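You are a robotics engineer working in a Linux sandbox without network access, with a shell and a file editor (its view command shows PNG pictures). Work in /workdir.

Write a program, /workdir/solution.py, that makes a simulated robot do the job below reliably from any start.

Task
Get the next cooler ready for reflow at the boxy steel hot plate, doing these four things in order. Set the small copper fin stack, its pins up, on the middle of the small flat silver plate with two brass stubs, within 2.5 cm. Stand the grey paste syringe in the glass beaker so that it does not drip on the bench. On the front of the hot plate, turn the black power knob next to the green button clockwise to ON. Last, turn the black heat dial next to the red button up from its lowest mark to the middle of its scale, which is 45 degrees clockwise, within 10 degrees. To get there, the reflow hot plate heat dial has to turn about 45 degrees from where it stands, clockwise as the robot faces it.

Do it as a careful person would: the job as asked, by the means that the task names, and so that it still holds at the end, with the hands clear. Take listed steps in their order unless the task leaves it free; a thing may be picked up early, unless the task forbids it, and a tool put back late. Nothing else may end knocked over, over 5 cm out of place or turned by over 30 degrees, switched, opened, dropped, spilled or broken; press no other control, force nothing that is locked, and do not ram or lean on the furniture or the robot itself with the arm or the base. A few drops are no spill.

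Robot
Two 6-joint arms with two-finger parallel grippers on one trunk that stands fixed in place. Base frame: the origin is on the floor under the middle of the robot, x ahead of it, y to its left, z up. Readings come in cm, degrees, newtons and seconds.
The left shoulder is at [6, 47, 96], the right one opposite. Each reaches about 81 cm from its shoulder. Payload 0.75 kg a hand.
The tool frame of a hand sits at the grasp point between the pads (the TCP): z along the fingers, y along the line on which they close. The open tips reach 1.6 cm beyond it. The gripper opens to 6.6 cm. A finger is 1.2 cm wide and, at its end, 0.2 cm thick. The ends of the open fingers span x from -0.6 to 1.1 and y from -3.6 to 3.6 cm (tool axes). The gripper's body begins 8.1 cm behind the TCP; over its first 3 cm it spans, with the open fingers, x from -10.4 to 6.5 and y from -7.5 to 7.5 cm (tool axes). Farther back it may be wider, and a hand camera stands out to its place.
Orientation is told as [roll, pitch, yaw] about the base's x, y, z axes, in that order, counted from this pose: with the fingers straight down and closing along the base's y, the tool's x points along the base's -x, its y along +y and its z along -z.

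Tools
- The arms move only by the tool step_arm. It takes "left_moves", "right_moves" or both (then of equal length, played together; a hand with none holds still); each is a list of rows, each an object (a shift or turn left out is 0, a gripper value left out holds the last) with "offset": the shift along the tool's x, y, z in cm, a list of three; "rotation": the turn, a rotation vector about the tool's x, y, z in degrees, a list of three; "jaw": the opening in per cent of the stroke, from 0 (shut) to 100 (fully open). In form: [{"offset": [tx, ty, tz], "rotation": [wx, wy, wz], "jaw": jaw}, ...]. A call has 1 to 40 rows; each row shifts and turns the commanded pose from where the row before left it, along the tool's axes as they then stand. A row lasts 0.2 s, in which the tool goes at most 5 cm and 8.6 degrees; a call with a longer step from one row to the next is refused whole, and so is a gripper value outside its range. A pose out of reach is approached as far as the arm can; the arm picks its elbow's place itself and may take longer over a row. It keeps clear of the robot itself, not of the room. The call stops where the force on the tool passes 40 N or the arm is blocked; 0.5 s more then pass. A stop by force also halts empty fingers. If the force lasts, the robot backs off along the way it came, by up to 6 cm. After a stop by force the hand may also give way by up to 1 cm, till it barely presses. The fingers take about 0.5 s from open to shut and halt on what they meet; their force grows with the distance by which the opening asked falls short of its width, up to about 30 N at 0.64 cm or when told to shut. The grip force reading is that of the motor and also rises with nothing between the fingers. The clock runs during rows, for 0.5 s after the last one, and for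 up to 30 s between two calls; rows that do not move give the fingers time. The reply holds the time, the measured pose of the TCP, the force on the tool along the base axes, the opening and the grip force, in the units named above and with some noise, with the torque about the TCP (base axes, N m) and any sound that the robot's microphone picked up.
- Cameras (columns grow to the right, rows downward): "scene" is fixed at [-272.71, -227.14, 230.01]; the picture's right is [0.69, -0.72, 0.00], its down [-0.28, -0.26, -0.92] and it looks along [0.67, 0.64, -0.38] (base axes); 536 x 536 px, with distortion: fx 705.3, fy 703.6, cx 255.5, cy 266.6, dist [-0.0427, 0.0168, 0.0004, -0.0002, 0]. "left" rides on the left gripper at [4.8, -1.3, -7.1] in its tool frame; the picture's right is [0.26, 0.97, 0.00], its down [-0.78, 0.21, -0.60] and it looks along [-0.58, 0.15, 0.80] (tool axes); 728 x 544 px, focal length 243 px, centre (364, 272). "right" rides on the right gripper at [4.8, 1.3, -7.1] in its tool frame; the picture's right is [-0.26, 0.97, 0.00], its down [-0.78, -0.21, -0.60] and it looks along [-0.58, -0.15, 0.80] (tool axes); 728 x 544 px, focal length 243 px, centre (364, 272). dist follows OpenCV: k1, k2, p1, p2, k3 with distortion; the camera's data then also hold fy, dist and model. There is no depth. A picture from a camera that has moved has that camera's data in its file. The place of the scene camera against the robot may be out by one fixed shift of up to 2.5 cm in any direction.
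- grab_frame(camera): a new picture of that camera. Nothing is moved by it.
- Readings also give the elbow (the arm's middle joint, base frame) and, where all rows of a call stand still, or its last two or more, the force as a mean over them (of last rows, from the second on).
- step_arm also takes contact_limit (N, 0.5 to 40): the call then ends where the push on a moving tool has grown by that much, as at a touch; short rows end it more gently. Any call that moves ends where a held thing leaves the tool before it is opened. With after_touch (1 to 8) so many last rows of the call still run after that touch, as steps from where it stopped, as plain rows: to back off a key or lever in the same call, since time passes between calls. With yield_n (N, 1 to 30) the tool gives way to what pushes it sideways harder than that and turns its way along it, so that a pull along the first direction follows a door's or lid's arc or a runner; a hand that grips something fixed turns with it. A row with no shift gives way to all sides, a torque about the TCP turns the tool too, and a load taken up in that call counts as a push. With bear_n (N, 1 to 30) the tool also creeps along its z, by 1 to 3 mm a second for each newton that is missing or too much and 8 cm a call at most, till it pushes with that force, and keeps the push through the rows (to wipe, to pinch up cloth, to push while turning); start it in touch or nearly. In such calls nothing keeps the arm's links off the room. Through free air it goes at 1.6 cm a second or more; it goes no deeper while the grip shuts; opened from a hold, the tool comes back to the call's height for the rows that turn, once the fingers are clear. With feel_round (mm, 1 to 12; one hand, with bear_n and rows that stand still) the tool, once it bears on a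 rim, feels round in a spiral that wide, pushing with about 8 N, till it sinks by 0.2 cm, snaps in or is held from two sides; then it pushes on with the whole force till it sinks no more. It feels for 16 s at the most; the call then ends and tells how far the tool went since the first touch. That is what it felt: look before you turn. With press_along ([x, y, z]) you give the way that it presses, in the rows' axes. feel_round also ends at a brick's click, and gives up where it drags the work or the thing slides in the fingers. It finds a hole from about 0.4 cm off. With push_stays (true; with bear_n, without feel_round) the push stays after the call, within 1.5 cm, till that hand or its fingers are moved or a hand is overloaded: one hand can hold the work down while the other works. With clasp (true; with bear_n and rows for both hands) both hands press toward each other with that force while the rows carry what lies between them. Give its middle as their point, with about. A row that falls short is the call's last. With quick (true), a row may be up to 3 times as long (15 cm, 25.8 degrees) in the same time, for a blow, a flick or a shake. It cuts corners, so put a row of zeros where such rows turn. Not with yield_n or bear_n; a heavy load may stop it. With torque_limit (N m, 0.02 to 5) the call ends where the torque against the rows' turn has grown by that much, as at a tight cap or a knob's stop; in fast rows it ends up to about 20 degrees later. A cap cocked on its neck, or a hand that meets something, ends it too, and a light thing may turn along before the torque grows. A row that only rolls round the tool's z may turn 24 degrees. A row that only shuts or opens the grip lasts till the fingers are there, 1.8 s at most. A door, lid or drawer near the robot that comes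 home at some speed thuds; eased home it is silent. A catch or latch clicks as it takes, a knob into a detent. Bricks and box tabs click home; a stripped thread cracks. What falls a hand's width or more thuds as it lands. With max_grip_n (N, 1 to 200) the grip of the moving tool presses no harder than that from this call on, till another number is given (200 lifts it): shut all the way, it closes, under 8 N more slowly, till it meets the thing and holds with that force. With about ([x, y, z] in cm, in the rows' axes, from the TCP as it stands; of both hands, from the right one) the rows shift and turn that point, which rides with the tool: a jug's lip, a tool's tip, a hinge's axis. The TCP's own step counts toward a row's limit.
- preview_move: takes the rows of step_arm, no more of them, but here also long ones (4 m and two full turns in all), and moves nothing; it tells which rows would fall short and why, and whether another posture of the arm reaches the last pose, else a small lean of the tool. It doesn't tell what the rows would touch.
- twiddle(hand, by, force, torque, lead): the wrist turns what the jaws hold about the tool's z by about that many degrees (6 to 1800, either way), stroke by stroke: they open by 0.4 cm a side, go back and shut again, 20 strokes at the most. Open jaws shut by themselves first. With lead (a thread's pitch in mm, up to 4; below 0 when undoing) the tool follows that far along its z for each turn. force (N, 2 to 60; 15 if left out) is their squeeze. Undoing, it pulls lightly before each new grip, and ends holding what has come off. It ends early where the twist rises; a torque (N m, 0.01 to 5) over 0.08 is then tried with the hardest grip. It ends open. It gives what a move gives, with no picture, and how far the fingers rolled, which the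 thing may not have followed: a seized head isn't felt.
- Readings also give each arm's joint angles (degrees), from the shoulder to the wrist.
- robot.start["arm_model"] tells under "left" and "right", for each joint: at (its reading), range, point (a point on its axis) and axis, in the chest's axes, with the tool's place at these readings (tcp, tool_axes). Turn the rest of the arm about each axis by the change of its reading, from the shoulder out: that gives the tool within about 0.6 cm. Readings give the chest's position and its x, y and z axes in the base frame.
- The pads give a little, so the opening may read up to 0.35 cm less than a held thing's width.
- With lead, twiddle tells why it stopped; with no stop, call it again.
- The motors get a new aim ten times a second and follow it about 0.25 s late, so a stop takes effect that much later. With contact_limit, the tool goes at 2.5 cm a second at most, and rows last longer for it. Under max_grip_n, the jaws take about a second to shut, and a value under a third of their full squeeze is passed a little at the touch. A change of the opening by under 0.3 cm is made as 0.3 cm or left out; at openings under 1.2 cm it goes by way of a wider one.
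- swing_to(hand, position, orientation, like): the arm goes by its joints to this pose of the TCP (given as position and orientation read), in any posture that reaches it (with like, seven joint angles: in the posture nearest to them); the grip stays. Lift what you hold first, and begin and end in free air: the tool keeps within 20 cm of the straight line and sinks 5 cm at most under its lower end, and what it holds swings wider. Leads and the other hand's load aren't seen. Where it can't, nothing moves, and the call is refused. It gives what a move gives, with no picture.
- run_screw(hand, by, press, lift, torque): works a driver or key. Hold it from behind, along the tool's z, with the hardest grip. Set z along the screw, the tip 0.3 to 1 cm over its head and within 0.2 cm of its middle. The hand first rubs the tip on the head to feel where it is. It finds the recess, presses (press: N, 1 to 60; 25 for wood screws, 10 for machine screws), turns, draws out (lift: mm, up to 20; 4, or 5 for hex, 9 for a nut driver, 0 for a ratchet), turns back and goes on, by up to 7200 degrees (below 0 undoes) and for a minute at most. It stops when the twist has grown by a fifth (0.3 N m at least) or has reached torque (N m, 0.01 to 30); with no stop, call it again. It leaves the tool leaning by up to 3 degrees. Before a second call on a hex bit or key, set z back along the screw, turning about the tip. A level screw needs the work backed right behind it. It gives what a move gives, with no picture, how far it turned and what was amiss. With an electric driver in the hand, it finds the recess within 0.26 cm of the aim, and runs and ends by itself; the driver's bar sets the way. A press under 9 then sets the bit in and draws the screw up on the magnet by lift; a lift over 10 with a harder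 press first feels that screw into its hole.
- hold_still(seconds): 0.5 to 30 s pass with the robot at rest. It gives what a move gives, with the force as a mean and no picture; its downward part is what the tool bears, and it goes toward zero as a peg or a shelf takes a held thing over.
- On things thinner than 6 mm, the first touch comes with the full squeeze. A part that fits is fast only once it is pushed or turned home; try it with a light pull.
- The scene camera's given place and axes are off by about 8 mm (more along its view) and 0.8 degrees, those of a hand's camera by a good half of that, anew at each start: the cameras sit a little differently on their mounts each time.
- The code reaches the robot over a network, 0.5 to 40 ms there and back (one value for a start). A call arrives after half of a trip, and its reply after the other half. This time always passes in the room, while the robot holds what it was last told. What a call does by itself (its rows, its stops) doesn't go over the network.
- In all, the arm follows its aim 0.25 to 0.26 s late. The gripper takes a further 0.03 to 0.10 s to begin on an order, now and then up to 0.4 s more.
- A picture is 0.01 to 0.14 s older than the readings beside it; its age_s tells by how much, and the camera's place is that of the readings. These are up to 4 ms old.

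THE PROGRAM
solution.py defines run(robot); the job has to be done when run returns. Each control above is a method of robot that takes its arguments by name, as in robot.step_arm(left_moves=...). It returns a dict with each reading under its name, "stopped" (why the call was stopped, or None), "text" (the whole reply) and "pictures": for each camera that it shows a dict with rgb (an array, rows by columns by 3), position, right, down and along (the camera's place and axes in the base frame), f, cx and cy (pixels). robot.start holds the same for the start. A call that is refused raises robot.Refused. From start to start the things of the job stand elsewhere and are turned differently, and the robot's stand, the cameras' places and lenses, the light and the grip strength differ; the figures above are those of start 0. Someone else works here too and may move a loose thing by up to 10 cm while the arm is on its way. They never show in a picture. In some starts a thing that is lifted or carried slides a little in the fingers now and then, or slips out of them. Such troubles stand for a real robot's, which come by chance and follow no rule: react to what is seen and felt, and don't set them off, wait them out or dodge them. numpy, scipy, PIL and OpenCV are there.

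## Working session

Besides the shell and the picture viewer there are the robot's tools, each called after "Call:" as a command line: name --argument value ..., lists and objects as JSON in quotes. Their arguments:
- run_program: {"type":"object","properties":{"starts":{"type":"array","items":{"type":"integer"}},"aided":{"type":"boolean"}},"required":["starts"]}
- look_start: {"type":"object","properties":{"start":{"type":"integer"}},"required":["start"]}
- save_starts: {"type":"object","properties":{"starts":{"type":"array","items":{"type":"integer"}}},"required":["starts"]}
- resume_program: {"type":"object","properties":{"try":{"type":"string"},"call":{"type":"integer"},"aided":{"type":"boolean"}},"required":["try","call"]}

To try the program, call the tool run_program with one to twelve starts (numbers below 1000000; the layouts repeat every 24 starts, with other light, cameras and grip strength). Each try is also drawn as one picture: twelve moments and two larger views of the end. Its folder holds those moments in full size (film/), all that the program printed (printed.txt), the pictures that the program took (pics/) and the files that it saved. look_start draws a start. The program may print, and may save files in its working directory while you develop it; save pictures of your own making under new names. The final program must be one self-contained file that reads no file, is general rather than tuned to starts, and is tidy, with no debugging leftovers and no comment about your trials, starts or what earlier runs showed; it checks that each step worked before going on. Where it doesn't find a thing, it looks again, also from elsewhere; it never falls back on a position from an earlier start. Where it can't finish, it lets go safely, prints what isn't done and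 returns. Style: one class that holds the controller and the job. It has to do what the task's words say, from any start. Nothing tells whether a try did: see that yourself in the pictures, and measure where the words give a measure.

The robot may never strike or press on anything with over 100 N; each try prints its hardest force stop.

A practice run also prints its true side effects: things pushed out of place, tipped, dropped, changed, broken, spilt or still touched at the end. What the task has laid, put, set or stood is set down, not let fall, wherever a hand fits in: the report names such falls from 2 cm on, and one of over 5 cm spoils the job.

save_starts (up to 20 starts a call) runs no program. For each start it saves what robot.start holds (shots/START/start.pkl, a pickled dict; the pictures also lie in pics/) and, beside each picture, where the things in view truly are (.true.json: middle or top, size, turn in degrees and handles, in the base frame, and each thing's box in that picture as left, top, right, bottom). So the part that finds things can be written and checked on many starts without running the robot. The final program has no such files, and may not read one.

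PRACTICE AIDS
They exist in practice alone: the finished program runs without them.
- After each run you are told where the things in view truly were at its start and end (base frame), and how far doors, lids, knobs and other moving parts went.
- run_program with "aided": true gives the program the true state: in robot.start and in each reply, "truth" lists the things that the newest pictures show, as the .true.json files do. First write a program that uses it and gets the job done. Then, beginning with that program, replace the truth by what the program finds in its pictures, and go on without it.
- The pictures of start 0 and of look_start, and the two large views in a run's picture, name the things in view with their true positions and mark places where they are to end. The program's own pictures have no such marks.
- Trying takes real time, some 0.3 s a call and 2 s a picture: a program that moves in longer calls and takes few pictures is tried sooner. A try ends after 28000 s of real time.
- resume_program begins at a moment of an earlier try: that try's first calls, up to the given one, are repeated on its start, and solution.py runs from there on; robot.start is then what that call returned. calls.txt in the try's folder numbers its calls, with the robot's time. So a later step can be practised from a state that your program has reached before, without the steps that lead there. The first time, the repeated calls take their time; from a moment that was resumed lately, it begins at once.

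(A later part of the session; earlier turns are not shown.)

Call:
run_program --starts '[168,169,170,171,172,173,174,175]'

```text
start 168: the program ran to its end; ended at 392 s after 246 calls; force stops 0; side effects: none; picture: runs/047_start168/film.png
truly, at the start (base frame, cm): pasted fin stack middle [64.3, -15.5, 86.1], turned -70.0 degrees; dull cold plate middle [60.7, 8.8, 85.7], turned 129.0 degrees; paste syringe middle [50.8, -8.1, 85.9], turned -162.0 degrees; glass beaker middle [45.6, -28.1, 89.7], turned 90.0 degrees; force stand middle [-138.1, -27.8, 97.5], turned -90.0 degrees; reflow hot plate power switch middle [66.8, -5.2, 89.8], turned to 0.0 degrees (shut 0.0, open 90.0); reflow hot plate heat dial middle [66.8, -25.8, 91.0], turned to 0.0 degrees (shut 0.0, open 90.0); new filter cartridge middle [55.0, 42.0, 87.0], turned -87.0 degrees; reflow hot plate stop button middle [67.3, -18.4, 89.8], slid to -0.0 (shut 0.0, open 0.4); reflow hot plate start button middle [67.3, -12.8, 89.8], slid to -0.0 (shut 0.0, open 0.4)
truly, at the end (base frame, cm): pasted fin stack middle [61.2, 8.1, 87.5], turned -50.0 degrees; dull cold plate middle [60.7, 8.8, 85.7], turned 130.0 degrees; paste syringe middle [46.1, -28.6, 90.7], turned 134.0 degrees; glass beaker middle [45.6, -28.1, 89.7], turned 90.0 degrees; force stand middle [-138.1, -27.8, 97.5], turned -90.0 degrees; reflow hot plate power switch middle [66.8, -5.2, 89.8], turned to 90.0 degrees (shut 0.0, open 90.0); reflow hot plate heat dial middle [66.8, -25.8, 91.0], turned to 43.9 degrees (shut 0.0, open 90.0); new filter cartridge middle [55.0, 42.0, 87.0], turned -87.0 degrees; contact thermometer middle [60.9, -38.6, 86.2], turned 70.0 degrees
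truly, parts that move: reflow hot plate power switch turns from 0 (shut) to 90 (open) degrees: 0 at the start, 0 to 90 on the way, 90 at the end; reflow hot plate heat dial turns from 0 (shut) to 90 (open) degrees: 0 at the start, 0 to 44 on the way, 43.9 at the end; reflow hot plate stop button slides from 0 (shut) to 4 (open) mm: -0 at the start, -0 to -0 on the way, -0 at the end; reflow hot plate start button slides from 0 (shut) to 4 (open) mm: -0 at the start, -0 to -0 on the way, -0 at the end; fume extractor filter door turns from 0 (shut) to 110 (open) degrees: 0 at the start, 0 to 0 on the way, 0 at the end; soldering bench solder drawer slides from 0 (shut) to 384 (open) mm: 0 at the start, 0 to 0 on the way, 0 at the end; fume extractor power switch turns from 0 (shut) to 90 (open) degrees: 0 at the start, 0 to 0 on the way, 0 at the end

start 169: the program ran to its end; ended at 391 s after 229 calls; force stops 0; side effects: none; picture: runs/047_start169/film.png
truly, at the start (base frame, cm): pasted fin stack middle [58.9, -9.0, 86.1], turned -33.0 degrees; dull cold plate middle [49.2, 14.0, 85.7], turned 54.0 degrees; paste syringe middle [45.2, -16.8, 85.9], turned 10.0 degrees; glass beaker middle [45.0, -23.9, 89.7], turned 90.0 degrees; force stand middle [-138.1, -17.8, 97.5], turned -90.0 degrees; reflow hot plate power switch middle [66.8, 4.8, 89.8], turned to 0.0 degrees (shut 0.0, open 90.0); reflow hot plate heat dial middle [66.8, -15.8, 91.0], turned to 0.0 degrees (shut 0.0, open 90.0); contact thermometer middle [52.5, -36.3, 86.2], turned 70.0 degrees
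truly, at the end (base frame, cm): pasted fin stack middle [49.0, 13.2, 87.5], turned -125.0 degrees; dull cold plate middle [49.2, 14.0, 85.7], turned 54.0 degrees; paste syringe middle [45.0, -23.7, 90.7], turned 83.0 degrees; glass beaker middle [45.0, -23.9, 89.7], turned 90.0 degrees; force stand middle [-138.1, -17.8, 97.5], turned -90.0 degrees; reflow hot plate power switch middle [66.8, 4.8, 89.8], turned to 88.9 degrees (shut 0.0, open 90.0); contact thermometer middle [52.5, -36.3, 86.2], turned 70.0 degrees; new filter cartridge middle [55.0, 52.0, 87.0], turned -87.0 degrees
truly, parts that move: reflow hot plate power switch turns from 0 (shut) to 90 (open) degrees: 0 at the start, 0 to 90 on the way, 88.9 at the end; reflow hot plate heat dial turns from 0 (shut) to 90 (open) degrees: 0 at the start, 0 to 45.8 on the way, 45.8 at the end; reflow hot plate start button slides from 0 (shut) to 4 (open) mm: -0 at the start, -0 to -0 on the way, -0 at the end; reflow hot plate stop button slides from 0 (shut) to 4 (open) mm: -0 at the start, -0 to -0 on the way, -0 at the end; fume extractor filter door turns from 0 (shut) to 110 (open) degrees: 0 at the start, 0 to 0 on the way, 0 at the end; fume extractor power switch turns from 0 (shut) to 90 (open) degrees: 0 at the start, 0 to 0 on the way, 0 at the end; soldering bench solder drawer slides from 0 (shut) to 384 (open) mm: 0 at the start, 0 to 0 on the way, 0 at the end

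start 170: the program ran to its end; ended at 359 s after 224 calls; force stops 0; side effects: none; picture: runs/047_start170/film.png
truly, at the start (base frame, cm): pasted fin stack middle [47.8, -26.6, 86.1], turned -170.0 degrees; dull cold plate middle [43.2, 5.5, 85.7], turned -73.0 degrees; paste syringe middle [35.6, -12.7, 85.9], turned 141.0 degrees; glass beaker middle [35.0, -29.7, 89.7], turned 90.0 degrees; force stand middle [-148.1, -27.8, 97.5], turned -90.0 degrees; reflow hot plate power switch middle [56.8, -5.2, 89.8], turned to 0.0 degrees (shut 0.0, open 90.0); reflow hot plate heat dial middle [56.8, -25.8, 91.0], turned to 0.0 degrees (shut 0.0, open 90.0); new filter cartridge middle [45.0, 42.0, 87.0], turned -87.0 degrees; fume extractor filter door middle [63.2, 39.5, 100.6], turned to 0.0 degrees (shut 0.0, open 110.0); fume extractor power switch middle [62.8, 46.0, 91.0], turned to 0.0 degrees (shut 0.0, open 90.0); unbrazed chamber middle [44.1, 68.5, 85.2], turned -85.0 degrees; reflow hot plate stop button middle [57.3, -18.4, 89.8], slid to -0.0 (shut 0.0, open 0.4); reflow hot plate start button middle [57.3, -12.8, 89.8], slid to -0.0 (shut 0.0, open 0.4); fume extractor fan middle [78.0, 40.0, 108.3], turned to 0.0 degrees (shut 0.0, open 360.0); contact thermometer middle [42.5, -42.1, 86.2], turned 70.0 degrees
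truly, at the end (base frame, cm): pasted fin stack middle [43.1, 6.2, 87.5], turned -88.0 degrees; dull cold plate middle [43.2, 5.5, 85.7], turned -73.0 degrees; paste syringe middle [34.8, -29.4, 90.7], turned 99.0 degrees; glass beaker middle [35.0, -29.7, 89.7], turned 90.0 degrees; force stand middle [-148.1, -27.8, 97.5], turned -90.0 degrees; reflow hot plate power switch middle [56.8, -5.2, 89.8], turned to 90.0 degrees (shut 0.0, open 90.0); reflow hot plate heat dial middle [56.8, -25.8, 91.0], turned to 44.9 degrees (shut 0.0, open 90.0); contact thermometer middle [42.5, -42.1, 86.2], turned 70.0 degrees; new filter cartridge middle [45.0, 42.0, 87.0], turned -87.0 degrees; fume extractor filter door middle [63.2, 39.5, 100.6], turned to 0.0 degrees (shut 0.0, open 110.0)
truly, parts that move: reflow hot plate power switch turns from 0 (shut) to 90 (open) degrees: 0 at the start, 0 to 90 on the way, 90 at the end; reflow hot plate heat dial turns from 0 (shut) to 90 (open) degrees: 0 at the start, 0 to 44.9 on the way, 44.9 at the end; fume extractor filter door turns from 0 (shut) to 110 (open) degrees: 0 at the start, 0 to 0 on the way, 0 at the end; fume extractor power switch turns from 0 (shut) to 90 (open) degrees: 0 at the start, 0 to 0 on the way, 0 at the end; reflow hot plate stop button slides from 0 (shut) to 4 (open) mm: -0 at the start, -0 to -0 on the way, -0 at the end; reflow hot plate start button slides from 0 (shut) to 4 (open) mm: -0 at the start, -0 to -0 on the way, -0 at the end; fume extractor fan turns from 0 (shut) to 360 (open) degrees: 0 at the start, 0 to 0 on the way, 0 at the end; soldering bench solder drawer slides from 0 (shut) to 384 (open) mm: 0 at the start, 0 to 0 on the way, 0 at the end

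start 171: the program ran to its end; ended at 373 s after 181 calls; force stops 0; side effects: none; picture: runs/047_start171/film.png
truly, at the start (base frame, cm): pasted fin stack middle [51.8, -3.8, 86.1], turned 134.0 degrees; dull cold plate middle [44.1, 20.8, 85.7], turned 15.0 degrees; paste syringe middle [32.8, 2.9, 85.9], turned 100.0 degrees; glass beaker middle [31.4, -12.9, 89.7], turned 86.0 degrees; reflow hot plate power switch middle [56.8, 14.8, 89.8], turned to 0.0 degrees (shut 0.0, open 90.0); reflow hot plate heat dial middle [56.8, -5.8, 91.0], turned to 0.0 degrees (shut 0.0, open 90.0); contact thermometer middle [42.5, -27.1, 86.2], turned 70.0 degrees; reflow hot plate start button middle [57.3, 7.2, 89.8], slid to -0.0 (shut 0.0, open 0.4); reflow hot plate stop button middle [57.3, 1.6, 89.8], slid to -0.0 (shut 0.0, open 0.4)
truly, at the end (base frame, cm): pasted fin stack middle [43.4, 20.6, 87.5], turned 16.0 degrees; dull cold plate middle [44.1, 20.8, 85.7], turned 16.0 degrees; paste syringe middle [31.1, -13.5, 90.7], turned 77.0 degrees; glass beaker middle [31.4, -12.9, 89.7], turned 87.0 degrees; reflow hot plate power switch middle [56.8, 14.8, 89.8], turned to 90.0 degrees (shut 0.0, open 90.0); reflow hot plate heat dial middle [56.8, -5.8, 91.0], turned to 45.2 degrees (shut 0.0, open 90.0); contact thermometer middle [42.5, -27.1, 86.2], turned 70.0 degrees; new filter cartridge middle [45.0, 62.0, 87.0], turned -87.0 degrees; fume extractor filter door middle [63.2, 59.5, 100.6], turned to 0.0 degrees (shut 0.0, open 110.0)
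truly, parts that move: reflow hot plate power switch turns from 0 (shut) to 90 (open) degrees: 0 at the start, 0 to 90 on the way, 90 at the end; reflow hot plate heat dial turns from 0 (shut) to 90 (open) degrees: 0 at the start, 0 to 45.2 on the way, 45.2 at the end; reflow hot plate start button slides from 0 (shut) to 4 (open) mm: -0 at the start, -0 to -0 on the way, -0 at the end; reflow hot plate stop button slides from 0 (shut) to 4 (open) mm: -0 at the start, -0 to -0 on the way, -0 at the end; fume extractor filter door turns from 0 (shut) to 110 (open) degrees: 0 at the start, 0 to 0 on the way, 0 at the end; soldering bench solder drawer slides from 0 (shut) to 384 (open) mm: 0 at the start, 0 to 0 on the way, 0 at the end

start 172: the program ran to its end; ended at 432 s after 227 calls; force stops 0; side effects: none; picture: runs/047_start172/film.png
truly, at the start (base frame, cm): pasted fin stack middle [53.9, 0.1, 86.1], turned 15.0 degrees; dull cold plate middle [38.3, 13.7, 85.7], turned -132.0 degrees; paste syringe middle [37.4, -3.3, 85.9], turned -79.0 degrees; glass beaker middle [45.0, -9.6, 89.7], turned 90.0 degrees; reflow hot plate power switch middle [56.8, 14.8, 89.8], turned to 0.0 degrees (shut 0.0, open 90.0); reflow hot plate heat dial middle [56.8, -5.8, 91.0], turned to 0.0 degrees (shut 0.0, open 90.0); contact thermometer middle [42.5, -26.5, 86.2], turned 70.0 degrees; reflow hot plate start button middle [57.3, 7.2, 89.8], slid to -0.0 (shut 0.0, open 0.4); reflow hot plate stop button middle [57.3, 1.6, 89.8], slid to -0.0 (shut 0.0, open 0.4)
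truly, at the end (base frame, cm): pasted fin stack middle [39.0, 14.4, 87.5], turned 47.0 degrees; dull cold plate middle [38.3, 13.7, 85.7], turned -132.0 degrees; paste syringe middle [44.8, -8.7, 90.7], turned -59.0 degrees; glass beaker middle [45.0, -9.5, 89.7], turned 90.0 degrees; reflow hot plate power switch middle [56.8, 14.8, 89.8], turned to 90.0 degrees (shut 0.0, open 90.0); reflow hot plate heat dial middle [56.8, -5.8, 91.0], turned to 46.4 degrees (shut 0.0, open 90.0); contact thermometer middle [42.5, -26.5, 86.2], turned 70.0 degrees; new filter cartridge middle [45.0, 62.0, 87.0], turned -87.0 degrees; fume extractor filter door middle [63.2, 59.5, 100.6], turned to 0.0 degrees (shut 0.0, open 110.0)
truly, parts that move: reflow hot plate power switch turns from 0 (shut) to 90 (open) degrees: 0 at the start, 0 to 90 on the way, 90 at the end; reflow hot plate heat dial turns from 0 (shut) to 90 (open) degrees: 0 at the start, 0 to 46.4 on the way, 46.4 at the end; reflow hot plate start button slides from 0 (shut) to 4 (open) mm: -0 at the start, -0 to -0 on the way, -0 at the end; reflow hot plate stop button slides from 0 (shut) to 4 (open) mm: -0 at the start, -0 to -0 on the way, -0 at the end; fume extractor filter door turns from 0 (shut) to 110 (open) degrees: 0 at the start, 0 to 0 on the way, 0 at the end; fume extractor fan turns from 0 (shut) to 360 (open) degrees: 0 at the start, 0 to 0 on the way, 0 at the end; soldering bench solder drawer slides from 0 (shut) to 384 (open) mm: 0 at the start, 0 to 0 on the way, 0 at the end

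start 173: the program ran to its end; ended at 364 s after 189 calls; force stops 0; side effects: none; picture: runs/047_start173/film.png
truly, at the start (base frame, cm): pasted fin stack middle [47.8, -6.9, 86.1], turned 97.0 degrees; dull cold plate middle [48.7, 16.9, 85.7], turned 161.0 degrees; paste syringe middle [34.7, 4.1, 85.9], turned -118.0 degrees; glass beaker middle [33.9, -8.7, 89.7], turned -59.0 degrees; reflow hot plate power switch middle [56.8, 4.8, 89.8], turned to 0.0 degrees (shut 0.0, open 90.0); reflow hot plate heat dial middle [56.8, -15.8, 91.0], turned to 0.0 degrees (shut 0.0, open 90.0); reflow hot plate stop button middle [57.3, -8.4, 89.8], slid to -0.0 (shut 0.0, open 0.4); reflow hot plate start button middle [57.3, -2.8, 89.8], slid to -0.0 (shut 0.0, open 0.4); contact thermometer middle [50.8, -28.6, 86.2], turned 70.0 degrees
truly, at the end (base frame, cm): pasted fin stack middle [49.8, 16.5, 87.5], turned 175.0 degrees; dull cold plate middle [48.7, 16.9, 85.7], turned 160.0 degrees; paste syringe middle [33.5, -9.7, 90.7], turned 60.0 degrees; glass beaker middle [33.9, -8.8, 89.7], turned -59.0 degrees; reflow hot plate power switch middle [56.8, 4.8, 89.8], turned to 90.0 degrees (shut 0.0, open 90.0); reflow hot plate heat dial middle [56.8, -15.8, 91.0], turned to 45.2 degrees (shut 0.0, open 90.0); new filter cartridge middle [45.0, 52.0, 87.0], turned -87.0 degrees; fume extractor filter door middle [63.2, 49.5, 100.6], turned to 0.0 degrees (shut 0.0, open 110.0); contact thermometer middle [50.8, -28.6, 86.2], turned 70.0 degrees; fume extractor power switch middle [62.8, 56.0, 91.0], turned to 0.0 degrees (shut 0.0, open 90.0)
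truly, parts that move: reflow hot plate power switch turns from 0 (shut) to 90 (open) degrees: 0 at the start, 0 to 90 on the way, 90 at the end; reflow hot plate heat dial turns from 0 (shut) to 90 (open) degrees: 0 at the start, 0 to 45.2 on the way, 45.2 at the end; reflow hot plate stop button slides from 0 (shut) to 4 (open) mm: -0 at the start, -0 to -0 on the way, -0 at the end; reflow hot plate start button slides from 0 (shut) to 4 (open) mm: -0 at the start, -0 to -0 on the way, -0 at the end; fume extractor filter door turns from 0 (shut) to 110 (open) degrees: 0 at the start, 0 to 0 on the way, 0 at the end; fume extractor power switch turns from 0 (shut) to 90 (open) degrees: 0 at the start, 0 to 0 on the way, 0 at the end; soldering bench solder drawer slides from 0 (shut) to 384 (open) mm: 0 at the start, 0 to 0 on the way, 0 at the end

start 174: the program ran to its end; ended at 323 s after 176 calls; force stops 0; side effects: none; picture: runs/047_start174/film.png
truly, at the start (base frame, cm): pasted fin stack middle [36.3, -2.2, 86.1], turned 90.0 degrees; dull cold plate middle [55.7, 17.4, 85.7], turned 50.0 degrees; paste syringe middle [50.8, -10.6, 85.9], turned -116.0 degrees; glass beaker middle [40.0, -15.6, 89.7], turned 90.0 degrees; reflow hot plate power switch middle [61.8, 9.8, 89.8], turned to 0.0 degrees (shut 0.0, open 90.0); reflow hot plate heat dial middle [61.8, -10.8, 91.0], turned to 0.0 degrees (shut 0.0, open 90.0); contact thermometer middle [47.5, -28.0, 86.2], turned 70.0 degrees; reflow hot plate start button middle [62.3, 2.2, 89.8], slid to -0.0 (shut 0.0, open 0.4); reflow hot plate stop button middle [62.3, -3.4, 89.8], slid to -0.0 (shut 0.0, open 0.4)
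truly, at the end (base frame, cm): pasted fin stack middle [55.0, 16.7, 87.5], turned -145.0 degrees; dull cold plate middle [55.7, 17.4, 85.7], turned 50.0 degrees; paste syringe middle [39.2, -15.2, 90.7], turned -53.0 degrees; glass beaker middle [40.0, -15.6, 89.7], turned 90.0 degrees; reflow hot plate power switch middle [61.8, 9.8, 89.8], turned to 90.0 degrees (shut 0.0, open 90.0); reflow hot plate heat dial middle [61.8, -10.8, 91.0], turned to 43.6 degrees (shut 0.0, open 90.0); contact thermometer middle [47.5, -28.0, 86.2], turned 70.0 degrees; new filter cartridge middle [50.0, 57.0, 87.0], turned -87.0 degrees; fume extractor filter door middle [68.2, 54.5, 100.6], turned to 0.0 degrees (shut 0.0, open 110.0)
truly, parts that move: reflow hot plate power switch turns from 0 (shut) to 90 (open) degrees: 0 at the start, 0 to 90 on the way, 90 at the end; reflow hot plate heat dial turns from 0 (shut) to 90 (open) degrees: 0 at the start, 0 to 43.6 on the way, 43.6 at the end; reflow hot plate start button slides from 0 (shut) to 4 (open) mm: -0 at the start, -0 to -0 on the way, -0 at the end; reflow hot plate stop button slides from 0 (shut) to 4 (open) mm: -0 at the start, -0 to -0 on the way, -0 at the end; fume extractor filter door turns from 0 (shut) to 110 (open) degrees: 0 at the start, 0 to 0 on the way, 0 at the end; soldering bench solder drawer slides from 0 (shut) to 384 (open) mm: 0 at the start, 0 to 0 on the way, 0 at the end; soldering bench fins drawer slides from 0 (shut) to 384 (open) mm: 0 at the start, 0 to 0 on the way, 0 at the end

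start 175: the program ran to its end; ended at 333 s after 196 calls; force stops 0; side effects: none; picture: runs/047_start175/film.png
truly, at the start (base frame, cm): pasted fin stack middle [50.0, -5.1, 86.1], turned 11.0 degrees; dull cold plate middle [53.2, 6.7, 85.7], turned -6.0 degrees; paste syringe middle [42.9, 5.1, 85.9], turned 93.0 degrees; glass beaker middle [36.9, -17.6, 89.7], turned -88.0 degrees; reflow hot plate power switch middle [61.8, 9.8, 89.8], turned to 0.0 degrees (shut 0.0, open 90.0); reflow hot plate heat dial middle [61.8, -10.8, 91.0], turned to 0.0 degrees (shut 0.0, open 90.0); reflow hot plate stop button middle [62.4, -3.4, 89.8], slid to -0.0 (shut 0.0, open 0.4); contact thermometer middle [47.5, -31.6, 86.2], turned 70.0 degrees; reflow hot plate start button middle [62.3, 2.3, 89.8], slid to -0.0 (shut 0.0, open 0.4)
truly, at the end (base frame, cm): pasted fin stack middle [52.1, 6.6, 87.5], turned 40.0 degrees; dull cold plate middle [53.2, 6.7, 85.7], turned -5.0 degrees; paste syringe middle [37.6, -18.3, 90.7], turned 136.0 degrees; glass beaker middle [36.9, -17.6, 89.7], turned -88.0 degrees; reflow hot plate power switch middle [61.8, 9.8, 89.8], turned to 90.0 degrees (shut 0.0, open 90.0); reflow hot plate heat dial middle [61.8, -10.8, 91.0], turned to 46.7 degrees (shut 0.0, open 90.0); contact thermometer middle [47.5, -31.6, 86.2], turned 70.0 degrees; new filter cartridge middle [50.0, 57.0, 87.0], turned -87.0 degrees; fume extractor filter door middle [68.2, 54.5, 100.6], turned to 0.0 degrees (shut 0.0, open 110.0)
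truly, parts that move: reflow hot plate power switch turns from 0 (shut) to 90 (open) degrees: 0 at the start, 0 to 90 on the way, 90 at the end; reflow hot plate heat dial turns from 0 (shut) to 90 (open) degrees: 0 at the start, 0 to 46.7 on the way, 46.7 at the end; reflow hot plate stop button slides from 0 (shut) to 4 (open) mm: -0 at the start, -0 to -0 on the way, -0 at the end; reflow hot plate start button slides from 0 (shut) to 4 (open) mm: -0 at the start, -0 to -0 on the way, -0 at the end; fume extractor filter door turns from 0 (shut) to 110 (open) degrees: 0 at the start, 0 to 0 on the way, 0 at the end; soldering bench solder drawer slides from 0 (shut) to 384 (open) mm: 0 at the start, 0 to 0 on the way, 0 at the end
```

View /workdir/tmp/a.png

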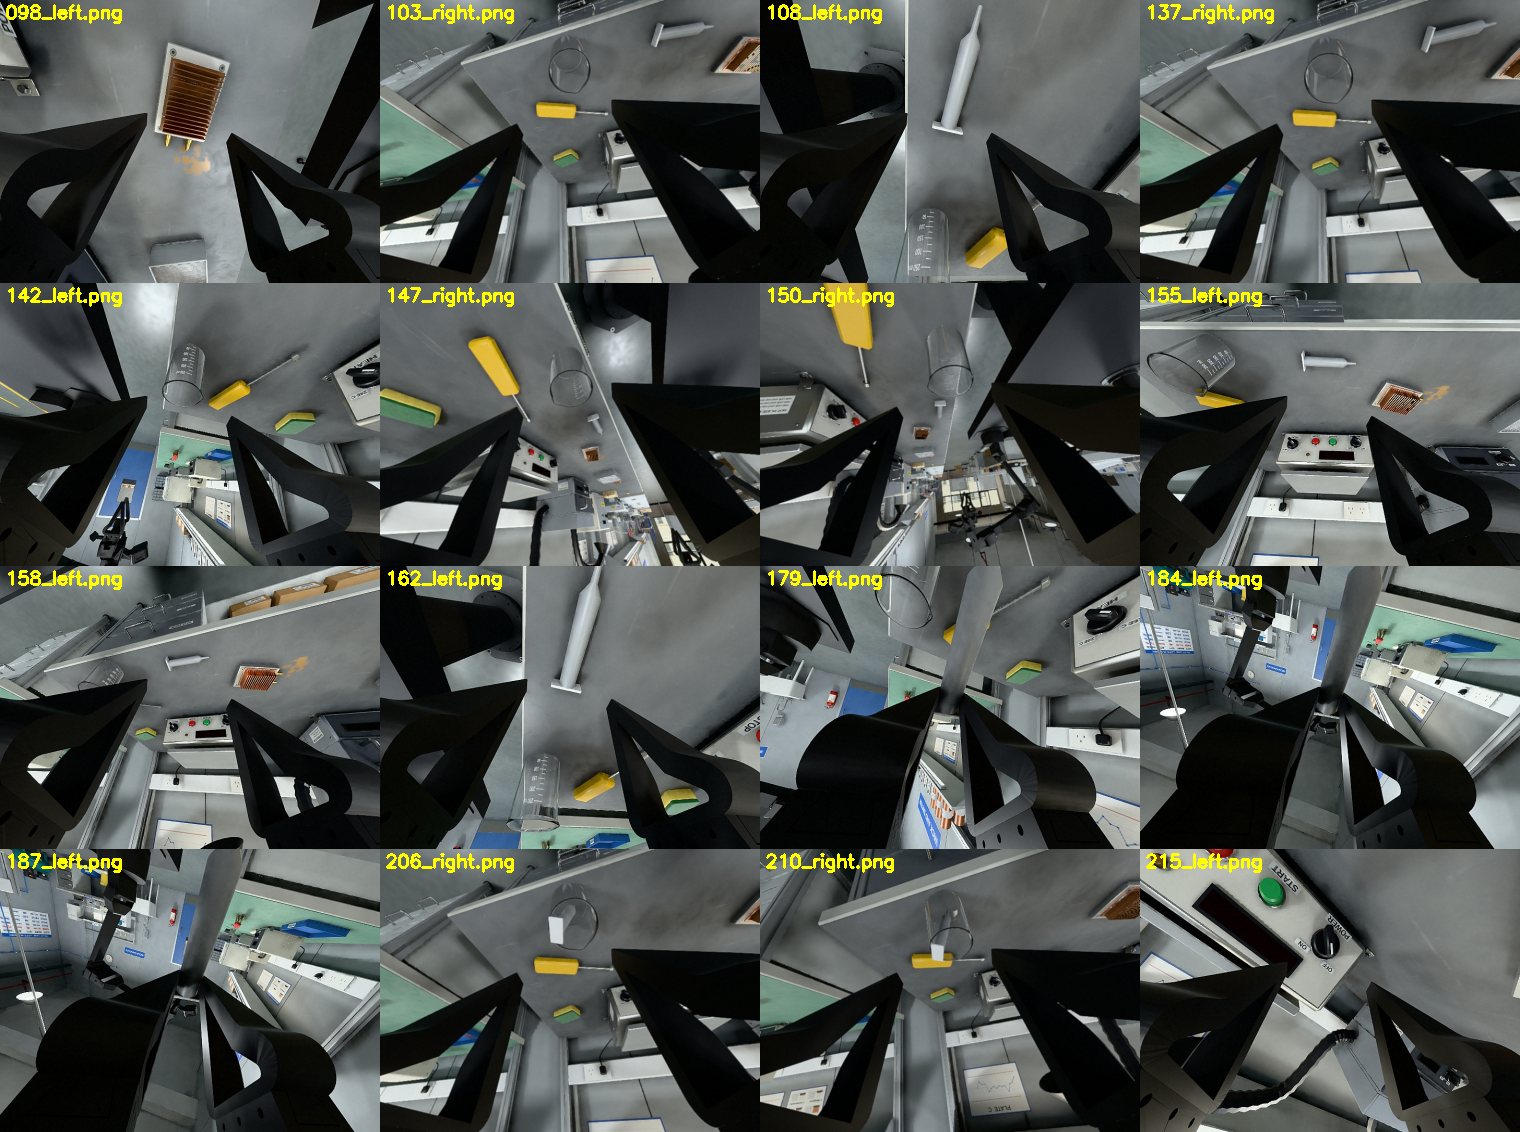

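```bash
cd /workdir && cat src/c_calib.py | sed -n 1,60p; python3 - <<'E'
import ast,re
src=open('/workdir/solution.py').read();t=ast.parse(src)
names=[n.name for n in ast.walk(t) if isinstance(n,(ast.FunctionDef,ast.ClassDef))]
for n in t.body:
    if isinstance(n,ast.Assign):
        names+=[x.id for tg in n.targets for x in ast.walk(tg) if isinstance(x,ast.Name)]
    if isinstance(n,(ast.Import,ast.ImportFrom)): names+=[a.asname or a.name for a in n.names]
print('unused:',[n for n in set(names) if len(re.findall(r'\b'+n+r'\b',src))<2])
print('classes:',[n.name for n in t.body if isinstance(n,ast.ClassDef)])
print(re.findall(r'open\(|pickle|truth|imwrite|\.load\(|start \d+|trial',src))
print(*[l.strip() for l in src.split('\n') if 'print(' in l],sep='\n')
E
cmp solution.py tmp/final_v5.py && echo same
```

```text
class Trouble(Exception):
    """A step of the job cannot be finished."""


class Slip(Exception):
    """What a hand carried has left its fingers."""


class Job:
    def __init__(self, robot):
        self.robot = robot
        self.reading = dict(robot.start)
        self.views = []
        self.optics = {hand: robot.start["pictures"][hand] for hand in SIDE}
        self.mount = {hand: inv(self.read_pose(hand)) @ self.read_camera(self.optics[hand]) for hand in SIDE}
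        self.hands = []
        self.errors = {hand: np.zeros(12) for hand in SIDE}
        self.finger_marks = {}
        self.stand = np.zeros(4)
        self.strain = {hand: np.zeros(6) for hand in SIDE}
        self.held = {hand: None for hand in SIDE}
        self.taken = None
        self.places = {}
        self.sought = set()
        self.pivots = dict(KNOBS)
        self.flange = None
        self.slack = 4.0

    # Readings

    def read_pose(self, hand):
        roll, pitch, yaw = self.reading[f"{hand}_orientation"]
        return shift(*self.reading[f"{hand}_position"]) @ turn(Z, yaw) @ turn(Y, pitch) @ turn(X, roll) @ DOWN

    @staticmethod
    def read_camera(picture):
        pose = shift(*picture["position"])
        pose[:3, :3] = np.column_stack([picture["right"], picture["down"], picture["along"]])
        return pose

    def joints(self, hand):
        return joints_for(hand, self.read_pose(hand))

    def width(self, hand):
        return self.reading[f"{hand}_grip_width"]

    @property
    def bench(self):
        x, y, z, yaw = self.stand
        return lying(x, y, yaw, z)

    def tool(self, hand, joints=None):
        """Where the tool truly is in the bench frame at these joint readings, or at the present ones."""
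        joints = self.joints(hand) if joints is None else joints
        return inv(self.bench) @ links(hand, joints + self.errors[hand][:6])[1]

    def aim_for(self, hand, pose):
        """The joint readings at which the tool truly has this pose."""
        return joints_for(hand, self.bench @ pose) - self.errors[hand][:6]
unused: ['__init__']
classes: ['Trouble', 'Slip', 'Job']
['trial', 'trial', 'trial', 'trial', 'trial', 'trial', 'trial']
print(f"At {self.reading['clock']:.0f} s a move was {stopped}.")
print(f"The {name} has slipped from the {hand} hand.")
print(f"Stopped: {trouble}. Not done: {'; '.join(text for text, _ in steps)}.")
same
```

```bash
cd /workdir && grep -n "trial" solution.py; grep -n "#" solution.py | cut -c1-150
```

```text
660:        def misses(trial):
661:            return np.concatenate([self.misses(view.hand, inv(pose_of(trial)) @ camera, found)
664:        def residuals(trial):
665:            return np.r_[soften(misses(trial) / max(reach / 3, 1.0)), (trial - values) / doubt]
771:        poses, line = np.array([pose_of(trial) for trial in tries]), grid([-2.47], [0.0], np.linspace(0.4, 1.4, 6))
83:# The arms.
93:# The shoulder gives so many degrees per N cm, and sags so many per cm of the arm's radius. To rise or to sink,
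94:# its command has to lead by a fixed part and by a part that grows with the radius.
98:# How far the six joint readings and the shift and turn of a hand camera's mount may be out.
150:# The hot plate.
163:# What the arms keep off, each a pose and the half sizes of a box that stands on it.
165:    (shift(13.5), (13.5, 15.0, 6.4)),  # the hot plate's housing
166:    (shift(14.1), (12.0, 13.0, 7.5)),  # its top
167:    (shift(-0.5, -0.6, 3.5), (0.5, 4.1, 1.3)),  # its buttons
168:    (shift(17.0, 4.0, 34.0), (9.0, 12.0, 10.0)),  # the fume nozzle over it
169:    (shift(22.0, 60.0), (16.0, 24.0, 20.0)),  # the fume extractor
171:TRUNK = shift(-11.0), (30.0, 70.0, 46.5)  # the robot's own stand, in the base frame
172:FRONT = -30.0  # the x of the bench's front edge
210:# The loose things. Each is spotted by its patches at some level, and counts as found once the share `proof` of its
211:# outline is met. One that is carried has a width, an opening for the jaws, a tilt that it may take, and a skin.
236:UNCOVERED = 0.75  # the share of the plate's outline that shows with the stack on it
243:# A finger, with y counted from its pad: its outline toward the camera, and its hull.
281:# Grasps. A hand comes up to each along its fingers, from RUN_UP away.
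284:DROOP = 0.25  # how far the syringe may swing out of the fingers on the way, for each cm from them
348:# Pictures.
401:    # Readings
454:    # Pictures and calibration
618:    # Finding the loose things
780:    # Clearance
821:    # Moving
963:    # Looking
1075:    # Handling
1184:    # Choosing grasps
1242:    # The fin stack
1341:    # The syringe
1455:    # The knobs
1557:    # The job
```

Call:
run_program --starts '[176,177,178,179,180,181,182,183]'

```text
start 176: the program ran to its end; ended at 290 s after 185 calls; force stops 0; side effects: none; picture: runs/048_start176/film.png
truly, at the start (base frame, cm): pasted fin stack middle [54.9, 33.4, 86.1], turned 0.0 degrees; dull cold plate middle [55.1, 44.6, 85.7], turned 166.0 degrees; paste syringe middle [44.9, 36.5, 85.9], turned 79.0 degrees; glass beaker middle [39.3, 19.5, 89.7], turned 175.0 degrees; force stand middle [-143.1, 17.2, 97.5], turned -90.0 degrees; reflow hot plate power switch middle [61.8, 39.8, 89.8], turned to 0.0 degrees (shut 0.0, open 90.0); reflow hot plate heat dial middle [61.8, 19.2, 91.0], turned to 0.0 degrees (shut 0.0, open 90.0); hand brush middle [47.0, -72.0, 88.9], turned -85.0 degrees
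truly, at the end (base frame, cm): pasted fin stack middle [56.2, 44.2, 87.5], turned -14.0 degrees; dull cold plate middle [55.1, 44.6, 85.7], turned 166.0 degrees; paste syringe middle [38.7, 18.5, 90.7], turned 63.0 degrees; glass beaker middle [39.3, 19.5, 89.7], turned 175.0 degrees; force stand middle [-143.1, 17.2, 97.5], turned -90.0 degrees; reflow hot plate power switch middle [61.8, 39.8, 89.8], turned to 89.7 degrees (shut 0.0, open 90.0); reflow hot plate heat dial middle [61.8, 19.2, 91.0], turned to 44.6 degrees (shut 0.0, open 90.0); hand brush middle [47.0, -72.0, 88.9], turned -85.0 degrees
truly, parts that move: reflow hot plate power switch turns from 0 (shut) to 90 (open) degrees: 0 at the start, 0 to 90 on the way, 89.7 at the end; reflow hot plate heat dial turns from 0 (shut) to 90 (open) degrees: 0 at the start, 0 to 44.6 on the way, 44.6 at the end; reflow hot plate stop button slides from 0 (shut) to 4 (open) mm: -0 at the start, -0 to -0 on the way, -0 at the end; reflow hot plate start button slides from 0 (shut) to 4 (open) mm: -0 at the start, -0 to -0 on the way, -0 at the end; soldering bench solder drawer slides from 0 (shut) to 384 (open) mm: 0 at the start, 0 to 0 on the way, 0 at the end; fume extractor filter door turns from 0 (shut) to 110 (open) degrees: 0 at the start, 0 to 0 on the way, 0 at the end
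The fin stack has slipped from the left hand.

start 177: the program ran to its end; ended at 520 s after 275 calls; force stops 1, the hardest at 40 N; side effects: none; picture: runs/048_start177/film.png
truly, at the start (base frame, cm): pasted fin stack middle [54.3, 9.9, 86.1], turned -179.0 degrees; dull cold plate middle [40.1, 20.4, 85.7], turned 157.0 degrees; paste syringe middle [37.3, 12.2, 85.9], turned 5.0 degrees; glass beaker middle [43.4, -9.5, 89.7], turned -94.0 degrees; force stand middle [-148.1, -7.8, 97.5], turned -90.0 degrees; reflow hot plate power switch middle [56.8, 14.8, 89.8], turned to 0.0 degrees (shut 0.0, open 90.0); reflow hot plate heat dial middle [56.8, -5.8, 91.0], turned to 0.0 degrees (shut 0.0, open 90.0); contact thermometer middle [42.5, -26.5, 86.2], turned 70.0 degrees; reflow hot plate start button middle [57.3, 7.2, 89.8], slid to -0.0 (shut 0.0, open 0.4)
truly, at the end (base frame, cm): pasted fin stack middle [40.9, 19.7, 87.5], turned -23.0 degrees; dull cold plate middle [40.1, 20.4, 85.7], turned 157.0 degrees; paste syringe middle [43.3, -10.6, 90.7], turned 88.0 degrees; glass beaker middle [43.4, -9.5, 89.7], turned -93.0 degrees; force stand middle [-148.1, -7.8, 97.5], turned -90.0 degrees; reflow hot plate power switch middle [56.8, 14.8, 89.8], turned to 90.0 degrees (shut 0.0, open 90.0); reflow hot plate heat dial middle [56.8, -5.8, 91.0], turned to 42.1 degrees (shut 0.0, open 90.0); contact thermometer middle [42.5, -26.5, 86.2], turned 70.0 degrees; new filter cartridge middle [45.0, 62.0, 87.0], turned -87.0 degrees; fume extractor filter door middle [63.2, 59.5, 100.6], turned to 0.0 degrees (shut 0.0, open 110.0)
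truly, parts that move: reflow hot plate power switch turns from 0 (shut) to 90 (open) degrees: 0 at the start, 0 to 90 on the way, 90 at the end; reflow hot plate heat dial turns from 0 (shut) to 90 (open) degrees: 0 at the start, 0 to 44.6 on the way, 42.1 at the end; reflow hot plate start button slides from 0 (shut) to 4 (open) mm: -0 at the start, -0 to -0 on the way, -0 at the end; fume extractor filter door turns from 0 (shut) to 110 (open) degrees: 0 at the start, 0 to 0 on the way, 0 at the end; reflow hot plate stop button slides from 0 (shut) to 4 (open) mm: -0 at the start, -0 to -0 on the way, -0 at the end; soldering bench solder drawer slides from 0 (shut) to 384 (open) mm: 0 at the start, 0 to 0 on the way, 0 at the end
The fin stack has slipped from the left hand.
At 467 s a move was stopped in row 1 (left hand): the force on the tool passed its limit at 40 N (the readings are from after the stop); the commanded pose is now the measured one.

start 178: the program ran to its end; ended at 336 s after 192 calls; force stops 0; side effects: none; picture: runs/048_start178/film.png
truly, at the start (base frame, cm): pasted fin stack middle [51.8, -1.5, 86.1], turned -54.0 degrees; dull cold plate middle [56.7, 13.1, 85.7], turned 129.0 degrees; paste syringe middle [40.7, 1.0, 85.9], turned 121.0 degrees; glass beaker middle [38.5, -21.7, 89.7], turned -83.0 degrees; reflow hot plate power switch middle [61.8, -0.2, 89.8], turned to 0.0 degrees (shut 0.0, open 90.0); reflow hot plate heat dial middle [61.8, -20.8, 91.0], turned to 0.0 degrees (shut 0.0, open 90.0); contact thermometer middle [52.0, -33.6, 86.2], turned 70.0 degrees; reflow hot plate stop button middle [62.3, -13.4, 89.8], slid to -0.0 (shut 0.0, open 0.4); reflow hot plate start button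 middle [62.3, -7.8, 89.8], slid to -0.0 (shut 0.0, open 0.4)
truly, at the end (base frame, cm): pasted fin stack middle [57.3, 12.3, 87.5], turned -51.0 degrees; dull cold plate middle [56.7, 13.1, 85.7], turned 129.0 degrees; paste syringe middle [39.0, -22.6, 90.7], turned 134.0 degrees; glass beaker middle [38.5, -21.7, 89.7], turned -83.0 degrees; reflow hot plate power switch middle [61.8, -0.2, 89.8], turned to 90.0 degrees (shut 0.0, open 90.0); reflow hot plate heat dial middle [61.8, -20.8, 91.0], turned to 45.5 degrees (shut 0.0, open 90.0); new filter cartridge middle [50.0, 47.0, 87.0], turned -87.0 degrees; contact thermometer middle [52.0, -33.6, 86.2], turned 70.0 degrees; fume extractor filter door middle [68.2, 44.5, 100.6], turned to 0.0 degrees (shut 0.0, open 110.0)
truly, parts that move: reflow hot plate power switch turns from 0 (shut) to 90 (open) degrees: 0 at the start, 0 to 90 on the way, 90 at the end; reflow hot plate heat dial turns from 0 (shut) to 90 (open) degrees: 0 at the start, 0 to 45.5 on the way, 45.5 at the end; reflow hot plate stop button slides from 0 (shut) to 4 (open) mm: -0 at the start, -0 to -0 on the way, -0 at the end; reflow hot plate start button slides from 0 (shut) to 4 (open) mm: -0 at the start, -0 to -0 on the way, -0 at the end; fume extractor filter door turns from 0 (shut) to 110 (open) degrees: 0 at the start, 0 to 0 on the way, 0 at the end; fume extractor power switch turns from 0 (shut) to 90 (open) degrees: 0 at the start, 0 to 0 on the way, 0 at the end; fume extractor fan turns from 0 (shut) to 360 (open) degrees: 0 at the start, 0 to 0 on the way, 0 at the end; soldering bench solder drawer slides from 0 (shut) to 384 (open) mm: 0 at the start, 0 to 0 on the way, 0 at the end

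start 179: the program ran to its end; ended at 451 s after 241 calls; force stops 0; side effects: none; picture: runs/048_start179/film.png
truly, at the start (base frame, cm): pasted fin stack middle [50.1, 1.4, 86.1], turned -114.0 degrees; dull cold plate middle [38.5, 11.9, 85.7], turned 171.0 degrees; paste syringe middle [35.6, -4.7, 85.9], turned -47.0 degrees; glass beaker middle [34.3, -20.9, 89.7], turned 27.0 degrees; reflow hot plate power switch middle [56.8, 4.8, 89.8], turned to 0.0 degrees (shut 0.0, open 90.0); reflow hot plate heat dial middle [56.8, -15.8, 91.0], turned to 0.0 degrees (shut 0.0, open 90.0); reflow hot plate start button middle [57.3, -2.8, 89.8], slid to -0.0 (shut 0.0, open 0.4); reflow hot plate stop button middle [57.3, -8.4, 89.8], slid to -0.0 (shut 0.0, open 0.4); contact thermometer middle [49.4, -28.6, 86.2], turned 70.0 degrees
truly, at the end (base frame, cm): pasted fin stack middle [39.5, 11.7, 87.5], turned -9.0 degrees; dull cold plate middle [38.5, 11.9, 85.7], turned 171.0 degrees; paste syringe middle [34.6, -21.0, 90.7], turned 49.0 degrees; glass beaker middle [34.3, -20.9, 89.7], turned 27.0 degrees; reflow hot plate power switch middle [56.8, 4.8, 89.8], turned to 90.0 degrees (shut 0.0, open 90.0); reflow hot plate heat dial middle [56.8, -15.8, 91.0], turned to 43.7 degrees (shut 0.0, open 90.0); new filter cartridge middle [45.0, 52.0, 87.0], turned -87.0 degrees; contact thermometer middle [49.4, -28.6, 86.2], turned 70.0 degrees; fume extractor filter door middle [63.2, 49.5, 100.6], turned to 0.0 degrees (shut 0.0, open 110.0); fume extractor power switch middle [62.8, 56.0, 91.0], turned to 0.0 degrees (shut 0.0, open 90.0)
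truly, parts that move: reflow hot plate power switch turns from 0 (shut) to 90 (open) degrees: 0 at the start, 0 to 90 on the way, 90 at the end; reflow hot plate heat dial turns from 0 (shut) to 90 (open) degrees: 0 at the start, 0 to 43.8 on the way, 43.7 at the end; reflow hot plate start button slides from 0 (shut) to 4 (open) mm: -0 at the start, -0 to -0 on the way, -0 at the end; reflow hot plate stop button slides from 0 (shut) to 4 (open) mm: -0 at the start, -0 to -0 on the way, -0 at the end; fume extractor filter door turns from 0 (shut) to 110 (open) degrees: 0 at the start, 0 to 0 on the way, 0 at the end; fume extractor power switch turns from 0 (shut) to 90 (open) degrees: 0 at the start, 0 to 0 on the way, 0 at the end; soldering bench solder drawer slides from 0 (shut) to 384 (open) mm: 0 at the start, 0 to 0 on the way, 0 at the end

start 180: the program ran to its end; ended at 474 s after 262 calls; force stops 0; side effects: none; picture: runs/048_start180/film.png
truly, at the start (base frame, cm): pasted fin stack middle [49.8, -21.8, 86.1], turned -80.0 degrees; dull cold plate middle [51.4, 4.6, 85.7], turned -27.0 degrees; paste syringe middle [34.8, -10.9, 85.9], turned 63.0 degrees; glass beaker middle [31.6, -35.5, 89.7], turned -174.0 degrees; force stand middle [-148.1, -17.8, 97.5], turned -90.0 degrees; reflow hot plate power switch middle [56.8, 4.8, 89.8], turned to 0.0 degrees (shut 0.0, open 90.0); reflow hot plate heat dial middle [56.8, -15.8, 91.0], turned to 0.0 degrees (shut 0.0, open 90.0); contact thermometer middle [42.5, -38.2, 86.2], turned 70.0 degrees; reflow hot plate start button middle [57.3, -2.8, 89.8], slid to -0.0 (shut 0.0, open 0.4); reflow hot plate stop button middle [57.3, -8.4, 89.8], slid to -0.0 (shut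 0.0, open 0.4)
truly, at the end (base frame, cm): pasted fin stack middle [50.2, 4.6, 87.5], turned -161.0 degrees; dull cold plate middle [51.4, 4.6, 85.7], turned -27.0 degrees; paste syringe middle [31.1, -34.6, 90.7], turned -71.0 degrees; glass beaker middle [31.6, -35.5, 89.7], turned -174.0 degrees; force stand middle [-148.1, -17.8, 97.5], turned -90.0 degrees; reflow hot plate power switch middle [56.8, 4.8, 89.8], turned to 90.0 degrees (shut 0.0, open 90.0); reflow hot plate heat dial middle [56.8, -15.8, 91.0], turned to 45.6 degrees (shut 0.0, open 90.0); contact thermometer middle [42.5, -38.2, 86.2], turned 70.0 degrees; new filter cartridge middle [45.0, 52.0, 87.0], turned -87.0 degrees; fume extractor filter door middle [63.2, 49.5, 100.6], turned to 0.0 degrees (shut 0.0, open 110.0); fume extractor power switch middle [62.8, 56.0, 91.0], turned to 0.0 degrees (shut 0.0, open 90.0)
truly, parts that move: reflow hot plate power switch turns from 0 (shut) to 90 (open) degrees: 0 at the start, 0 to 90 on the way, 90 at the end; reflow hot plate heat dial turns from 0 (shut) to 90 (open) degrees: 0 at the start, 0 to 45.6 on the way, 45.6 at the end; reflow hot plate start button slides from 0 (shut) to 4 (open) mm: -0 at the start, -0 to -0 on the way, -0 at the end; reflow hot plate stop button slides from 0 (shut) to 4 (open) mm: -0 at the start, -0 to -0 on the way, -0 at the end; fume extractor filter door turns from 0 (shut) to 110 (open) degrees: 0 at the start, 0 to 0 on the way, 0 at the end; fume extractor power switch turns from 0 (shut) to 90 (open) degrees: 0 at the start, 0 to 0 on the way, 0 at the end; soldering bench solder drawer slides from 0 (shut) to 384 (open) mm: 0 at the start, 0 to 0 on the way, 0 at the end; soldering bench fins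 drawer slides from 0 (shut) to 384 (open) mm: 0 at the start, 0 to 0 on the way, 0 at the end
The fin stack has slipped from the right hand.
The fin stack has slipped from the right hand.

start 181: the program ran to its end; ended at 338 s after 174 calls; force stops 0; side effects: none; picture: runs/048_start181/film.png
truly, at the start (base frame, cm): pasted fin stack middle [50.3, 0.3, 86.1], turned 153.0 degrees; dull cold plate middle [41.0, 17.5, 85.7], turned -104.0 degrees; paste syringe middle [39.0, 3.3, 85.9], turned -85.0 degrees; glass beaker middle [42.4, -14.5, 89.7], turned -104.0 degrees; force stand middle [-148.1, -17.8, 97.5], turned -90.0 degrees; reflow hot plate power switch middle [56.8, 4.8, 89.8], turned to 0.0 degrees (shut 0.0, open 90.0); reflow hot plate heat dial middle [56.8, -15.8, 91.0], turned to 0.0 degrees (shut 0.0, open 90.0); reflow hot plate stop button middle [57.4, -8.4, 89.8], slid to -0.0 (shut 0.0, open 0.4); reflow hot plate start button middle [57.4, -2.7, 89.8], slid to -0.0 (shut 0.0, open 0.4); contact thermometer middle [42.5, -31.8, 86.2], turned 70.0 degrees
truly, at the end (base frame, cm): pasted fin stack middle [41.5, 18.1, 87.5], turned 76.0 degrees; dull cold plate middle [41.0, 17.5, 85.7], turned -104.0 degrees; paste syringe middle [42.5, -14.7, 90.7], turned -88.0 degrees; glass beaker middle [42.1, -14.4, 89.7], turned -105.0 degrees; force stand middle [-148.1, -17.8, 97.5], turned -90.0 degrees; reflow hot plate power switch middle [56.8, 4.8, 89.8], turned to 90.0 degrees (shut 0.0, open 90.0); reflow hot plate heat dial middle [56.8, -15.8, 91.0], turned to 45.1 degrees (shut 0.0, open 90.0); new filter cartridge middle [45.0, 52.0, 87.0], turned -87.0 degrees; contact thermometer middle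 [42.5, -31.8, 86.2], turned 70.0 degrees; fume extractor filter door middle [63.2, 49.5, 100.6], turned to 0.0 degrees (shut 0.0, open 110.0)
truly, parts that move: reflow hot plate power switch turns from 0 (shut) to 90 (open) degrees: 0 at the start, 0 to 90 on the way, 90 at the end; reflow hot plate heat dial turns from 0 (shut) to 90 (open) degrees: 0 at the start, 0 to 45.1 on the way, 45.1 at the end; reflow hot plate stop button slides from 0 (shut) to 4 (open) mm: -0 at the start, -0 to -0 on the way, -0 at the end; reflow hot plate start button slides from 0 (shut) to 4 (open) mm: -0 at the start, -0 to -0 on the way, -0 at the end; fume extractor filter door turns from 0 (shut) to 110 (open) degrees: 0 at the start, 0 to 0 on the way, 0 at the end; fume extractor power switch turns from 0 (shut) to 90 (open) degrees: 0 at the start, 0 to 0 on the way, 0 at the end; soldering bench solder drawer slides from 0 (shut) to 384 (open) mm: 0 at the start, 0 to 0 on the way, 0 at the end

start 182: the program ran to its end; ended at 394 s after 219 calls; force stops 0; side effects: none; picture: runs/048_start182/film.png
truly, at the start (base frame, cm): pasted fin stack middle [51.8, -12.9, 86.1], turned -69.0 degrees; dull cold plate middle [40.1, 13.7, 85.7], turned -130.0 degrees; paste syringe middle [36.5, -1.1, 85.9], turned -57.0 degrees; glass beaker middle [35.3, -15.7, 89.7], turned -156.0 degrees; force stand middle [-148.1, -17.8, 97.5], turned -90.0 degrees; reflow hot plate power switch middle [56.8, 4.8, 89.8], turned to 0.0 degrees (shut 0.0, open 90.0); reflow hot plate heat dial middle [56.8, -15.8, 91.0], turned to 0.0 degrees (shut 0.0, open 90.0); contact thermometer middle [42.5, -33.5, 86.2], turned 70.0 degrees; reflow hot plate stop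 button middle [57.4, -8.4, 89.8], slid to -0.0 (shut 0.0, open 0.4); reflow hot plate start button middle [57.4, -2.7, 89.8], slid to -0.0 (shut 0.0, open 0.4)
truly, at the end (base frame, cm): pasted fin stack middle [40.8, 14.0, 87.5], turned -130.0 degrees; dull cold plate middle [40.1, 13.7, 85.7], turned -130.0 degrees; paste syringe middle [35.5, -16.2, 90.7], turned -166.0 degrees; glass beaker middle [35.3, -15.7, 89.7], turned -156.0 degrees; force stand middle [-148.1, -17.8, 97.5], turned -90.0 degrees; reflow hot plate power switch middle [56.8, 4.8, 89.8], turned to 90.0 degrees (shut 0.0, open 90.0); reflow hot plate heat dial middle [56.8, -15.8, 91.0], turned to 45.2 degrees (shut 0.0, open 90.0); contact thermometer middle [42.5, -33.5, 86.2], turned 70.0 degrees; new filter cartridge middle [45.0, 52.0, 87.0], turned -87.0 degrees; fume extractor filter door middle [63.2, 49.5, 100.6], turned to 0.0 degrees (shut 0.0, open 110.0)
truly, parts that move: reflow hot plate power switch turns from 0 (shut) to 90 (open) degrees: 0 at the start, 0 to 90 on the way, 90 at the end; reflow hot plate heat dial turns from 0 (shut) to 90 (open) degrees: 0 at the start, 0 to 45.2 on the way, 45.2 at the end; reflow hot plate stop button slides from 0 (shut) to 4 (open) mm: -0 at the start, -0 to -0 on the way, -0 at the end; reflow hot plate start button slides from 0 (shut) to 4 (open) mm: -0 at the start, -0 to -0 on the way, -0 at the end; fume extractor filter door turns from 0 (shut) to 110 (open) degrees: 0 at the start, 0 to 0 on the way, 0 at the end; fume extractor power switch turns from 0 (shut) to 90 (open) degrees: 0 at the start, 0 to 0 on the way, 0 at the end; soldering bench solder drawer slides from 0 (shut) to 384 (open) mm: 0 at the start, 0 to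 0 on the way, 0 at the end

start 183: the program ran to its end; ended at 379 s after 222 calls; force stops 0; side effects: none; picture: runs/048_start183/film.png
truly, at the start (base frame, cm): pasted fin stack middle [60.9, -6.4, 86.1], turned 145.0 degrees; dull cold plate middle [52.9, 5.9, 85.7], turned 17.0 degrees; paste syringe middle [63.8, -20.2, 85.9], turned -106.0 degrees; glass beaker middle [44.7, -23.5, 89.7], turned -68.0 degrees; force stand middle [-138.1, -27.8, 97.5], turned -90.0 degrees; reflow hot plate power switch middle [66.8, -5.2, 89.8], turned to 0.0 degrees (shut 0.0, open 90.0); reflow hot plate heat dial middle [66.8, -25.8, 91.0], turned to 0.0 degrees (shut 0.0, open 90.0); new filter cartridge middle [55.0, 42.0, 87.0], turned -87.0 degrees
truly, at the end (base frame, cm): pasted fin stack middle [52.1, 5.6, 87.5], turned -164.0 degrees; dull cold plate middle [52.9, 5.9, 85.7], turned 17.0 degrees; paste syringe middle [44.0, -23.0, 90.8], turned -67.0 degrees; glass beaker middle [44.7, -23.5, 89.7], turned -68.0 degrees; force stand middle [-138.1, -27.8, 97.5], turned -90.0 degrees; reflow hot plate power switch middle [66.8, -5.2, 89.8], turned to 90.0 degrees (shut 0.0, open 90.0); new filter cartridge middle [55.0, 42.0, 87.0], turned -87.0 degrees; contact thermometer middle [62.0, -38.6, 86.2], turned 70.0 degrees
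truly, parts that move: reflow hot plate power switch turns from 0 (shut) to 90 (open) degrees: 0 at the start, 0 to 90 on the way, 90 at the end; reflow hot plate heat dial turns from 0 (shut) to 90 (open) degrees: 0 at the start, 0 to 39.3 on the way, 39.3 at the end; reflow hot plate start button slides from 0 (shut) to 4 (open) mm: -0 at the start, -0 to -0 on the way, -0 at the end; reflow hot plate stop button slides from 0 (shut) to 4 (open) mm: -0 at the start, -0 to -0 on the way, -0 at the end; fume extractor filter door turns from 0 (shut) to 110 (open) degrees: 0 at the start, 0 to 0 on the way, 0 at the end; soldering bench solder drawer slides from 0 (shut) to 384 (open) mm: 0 at the start, 0 to 0 on the way, 0 at the end
```

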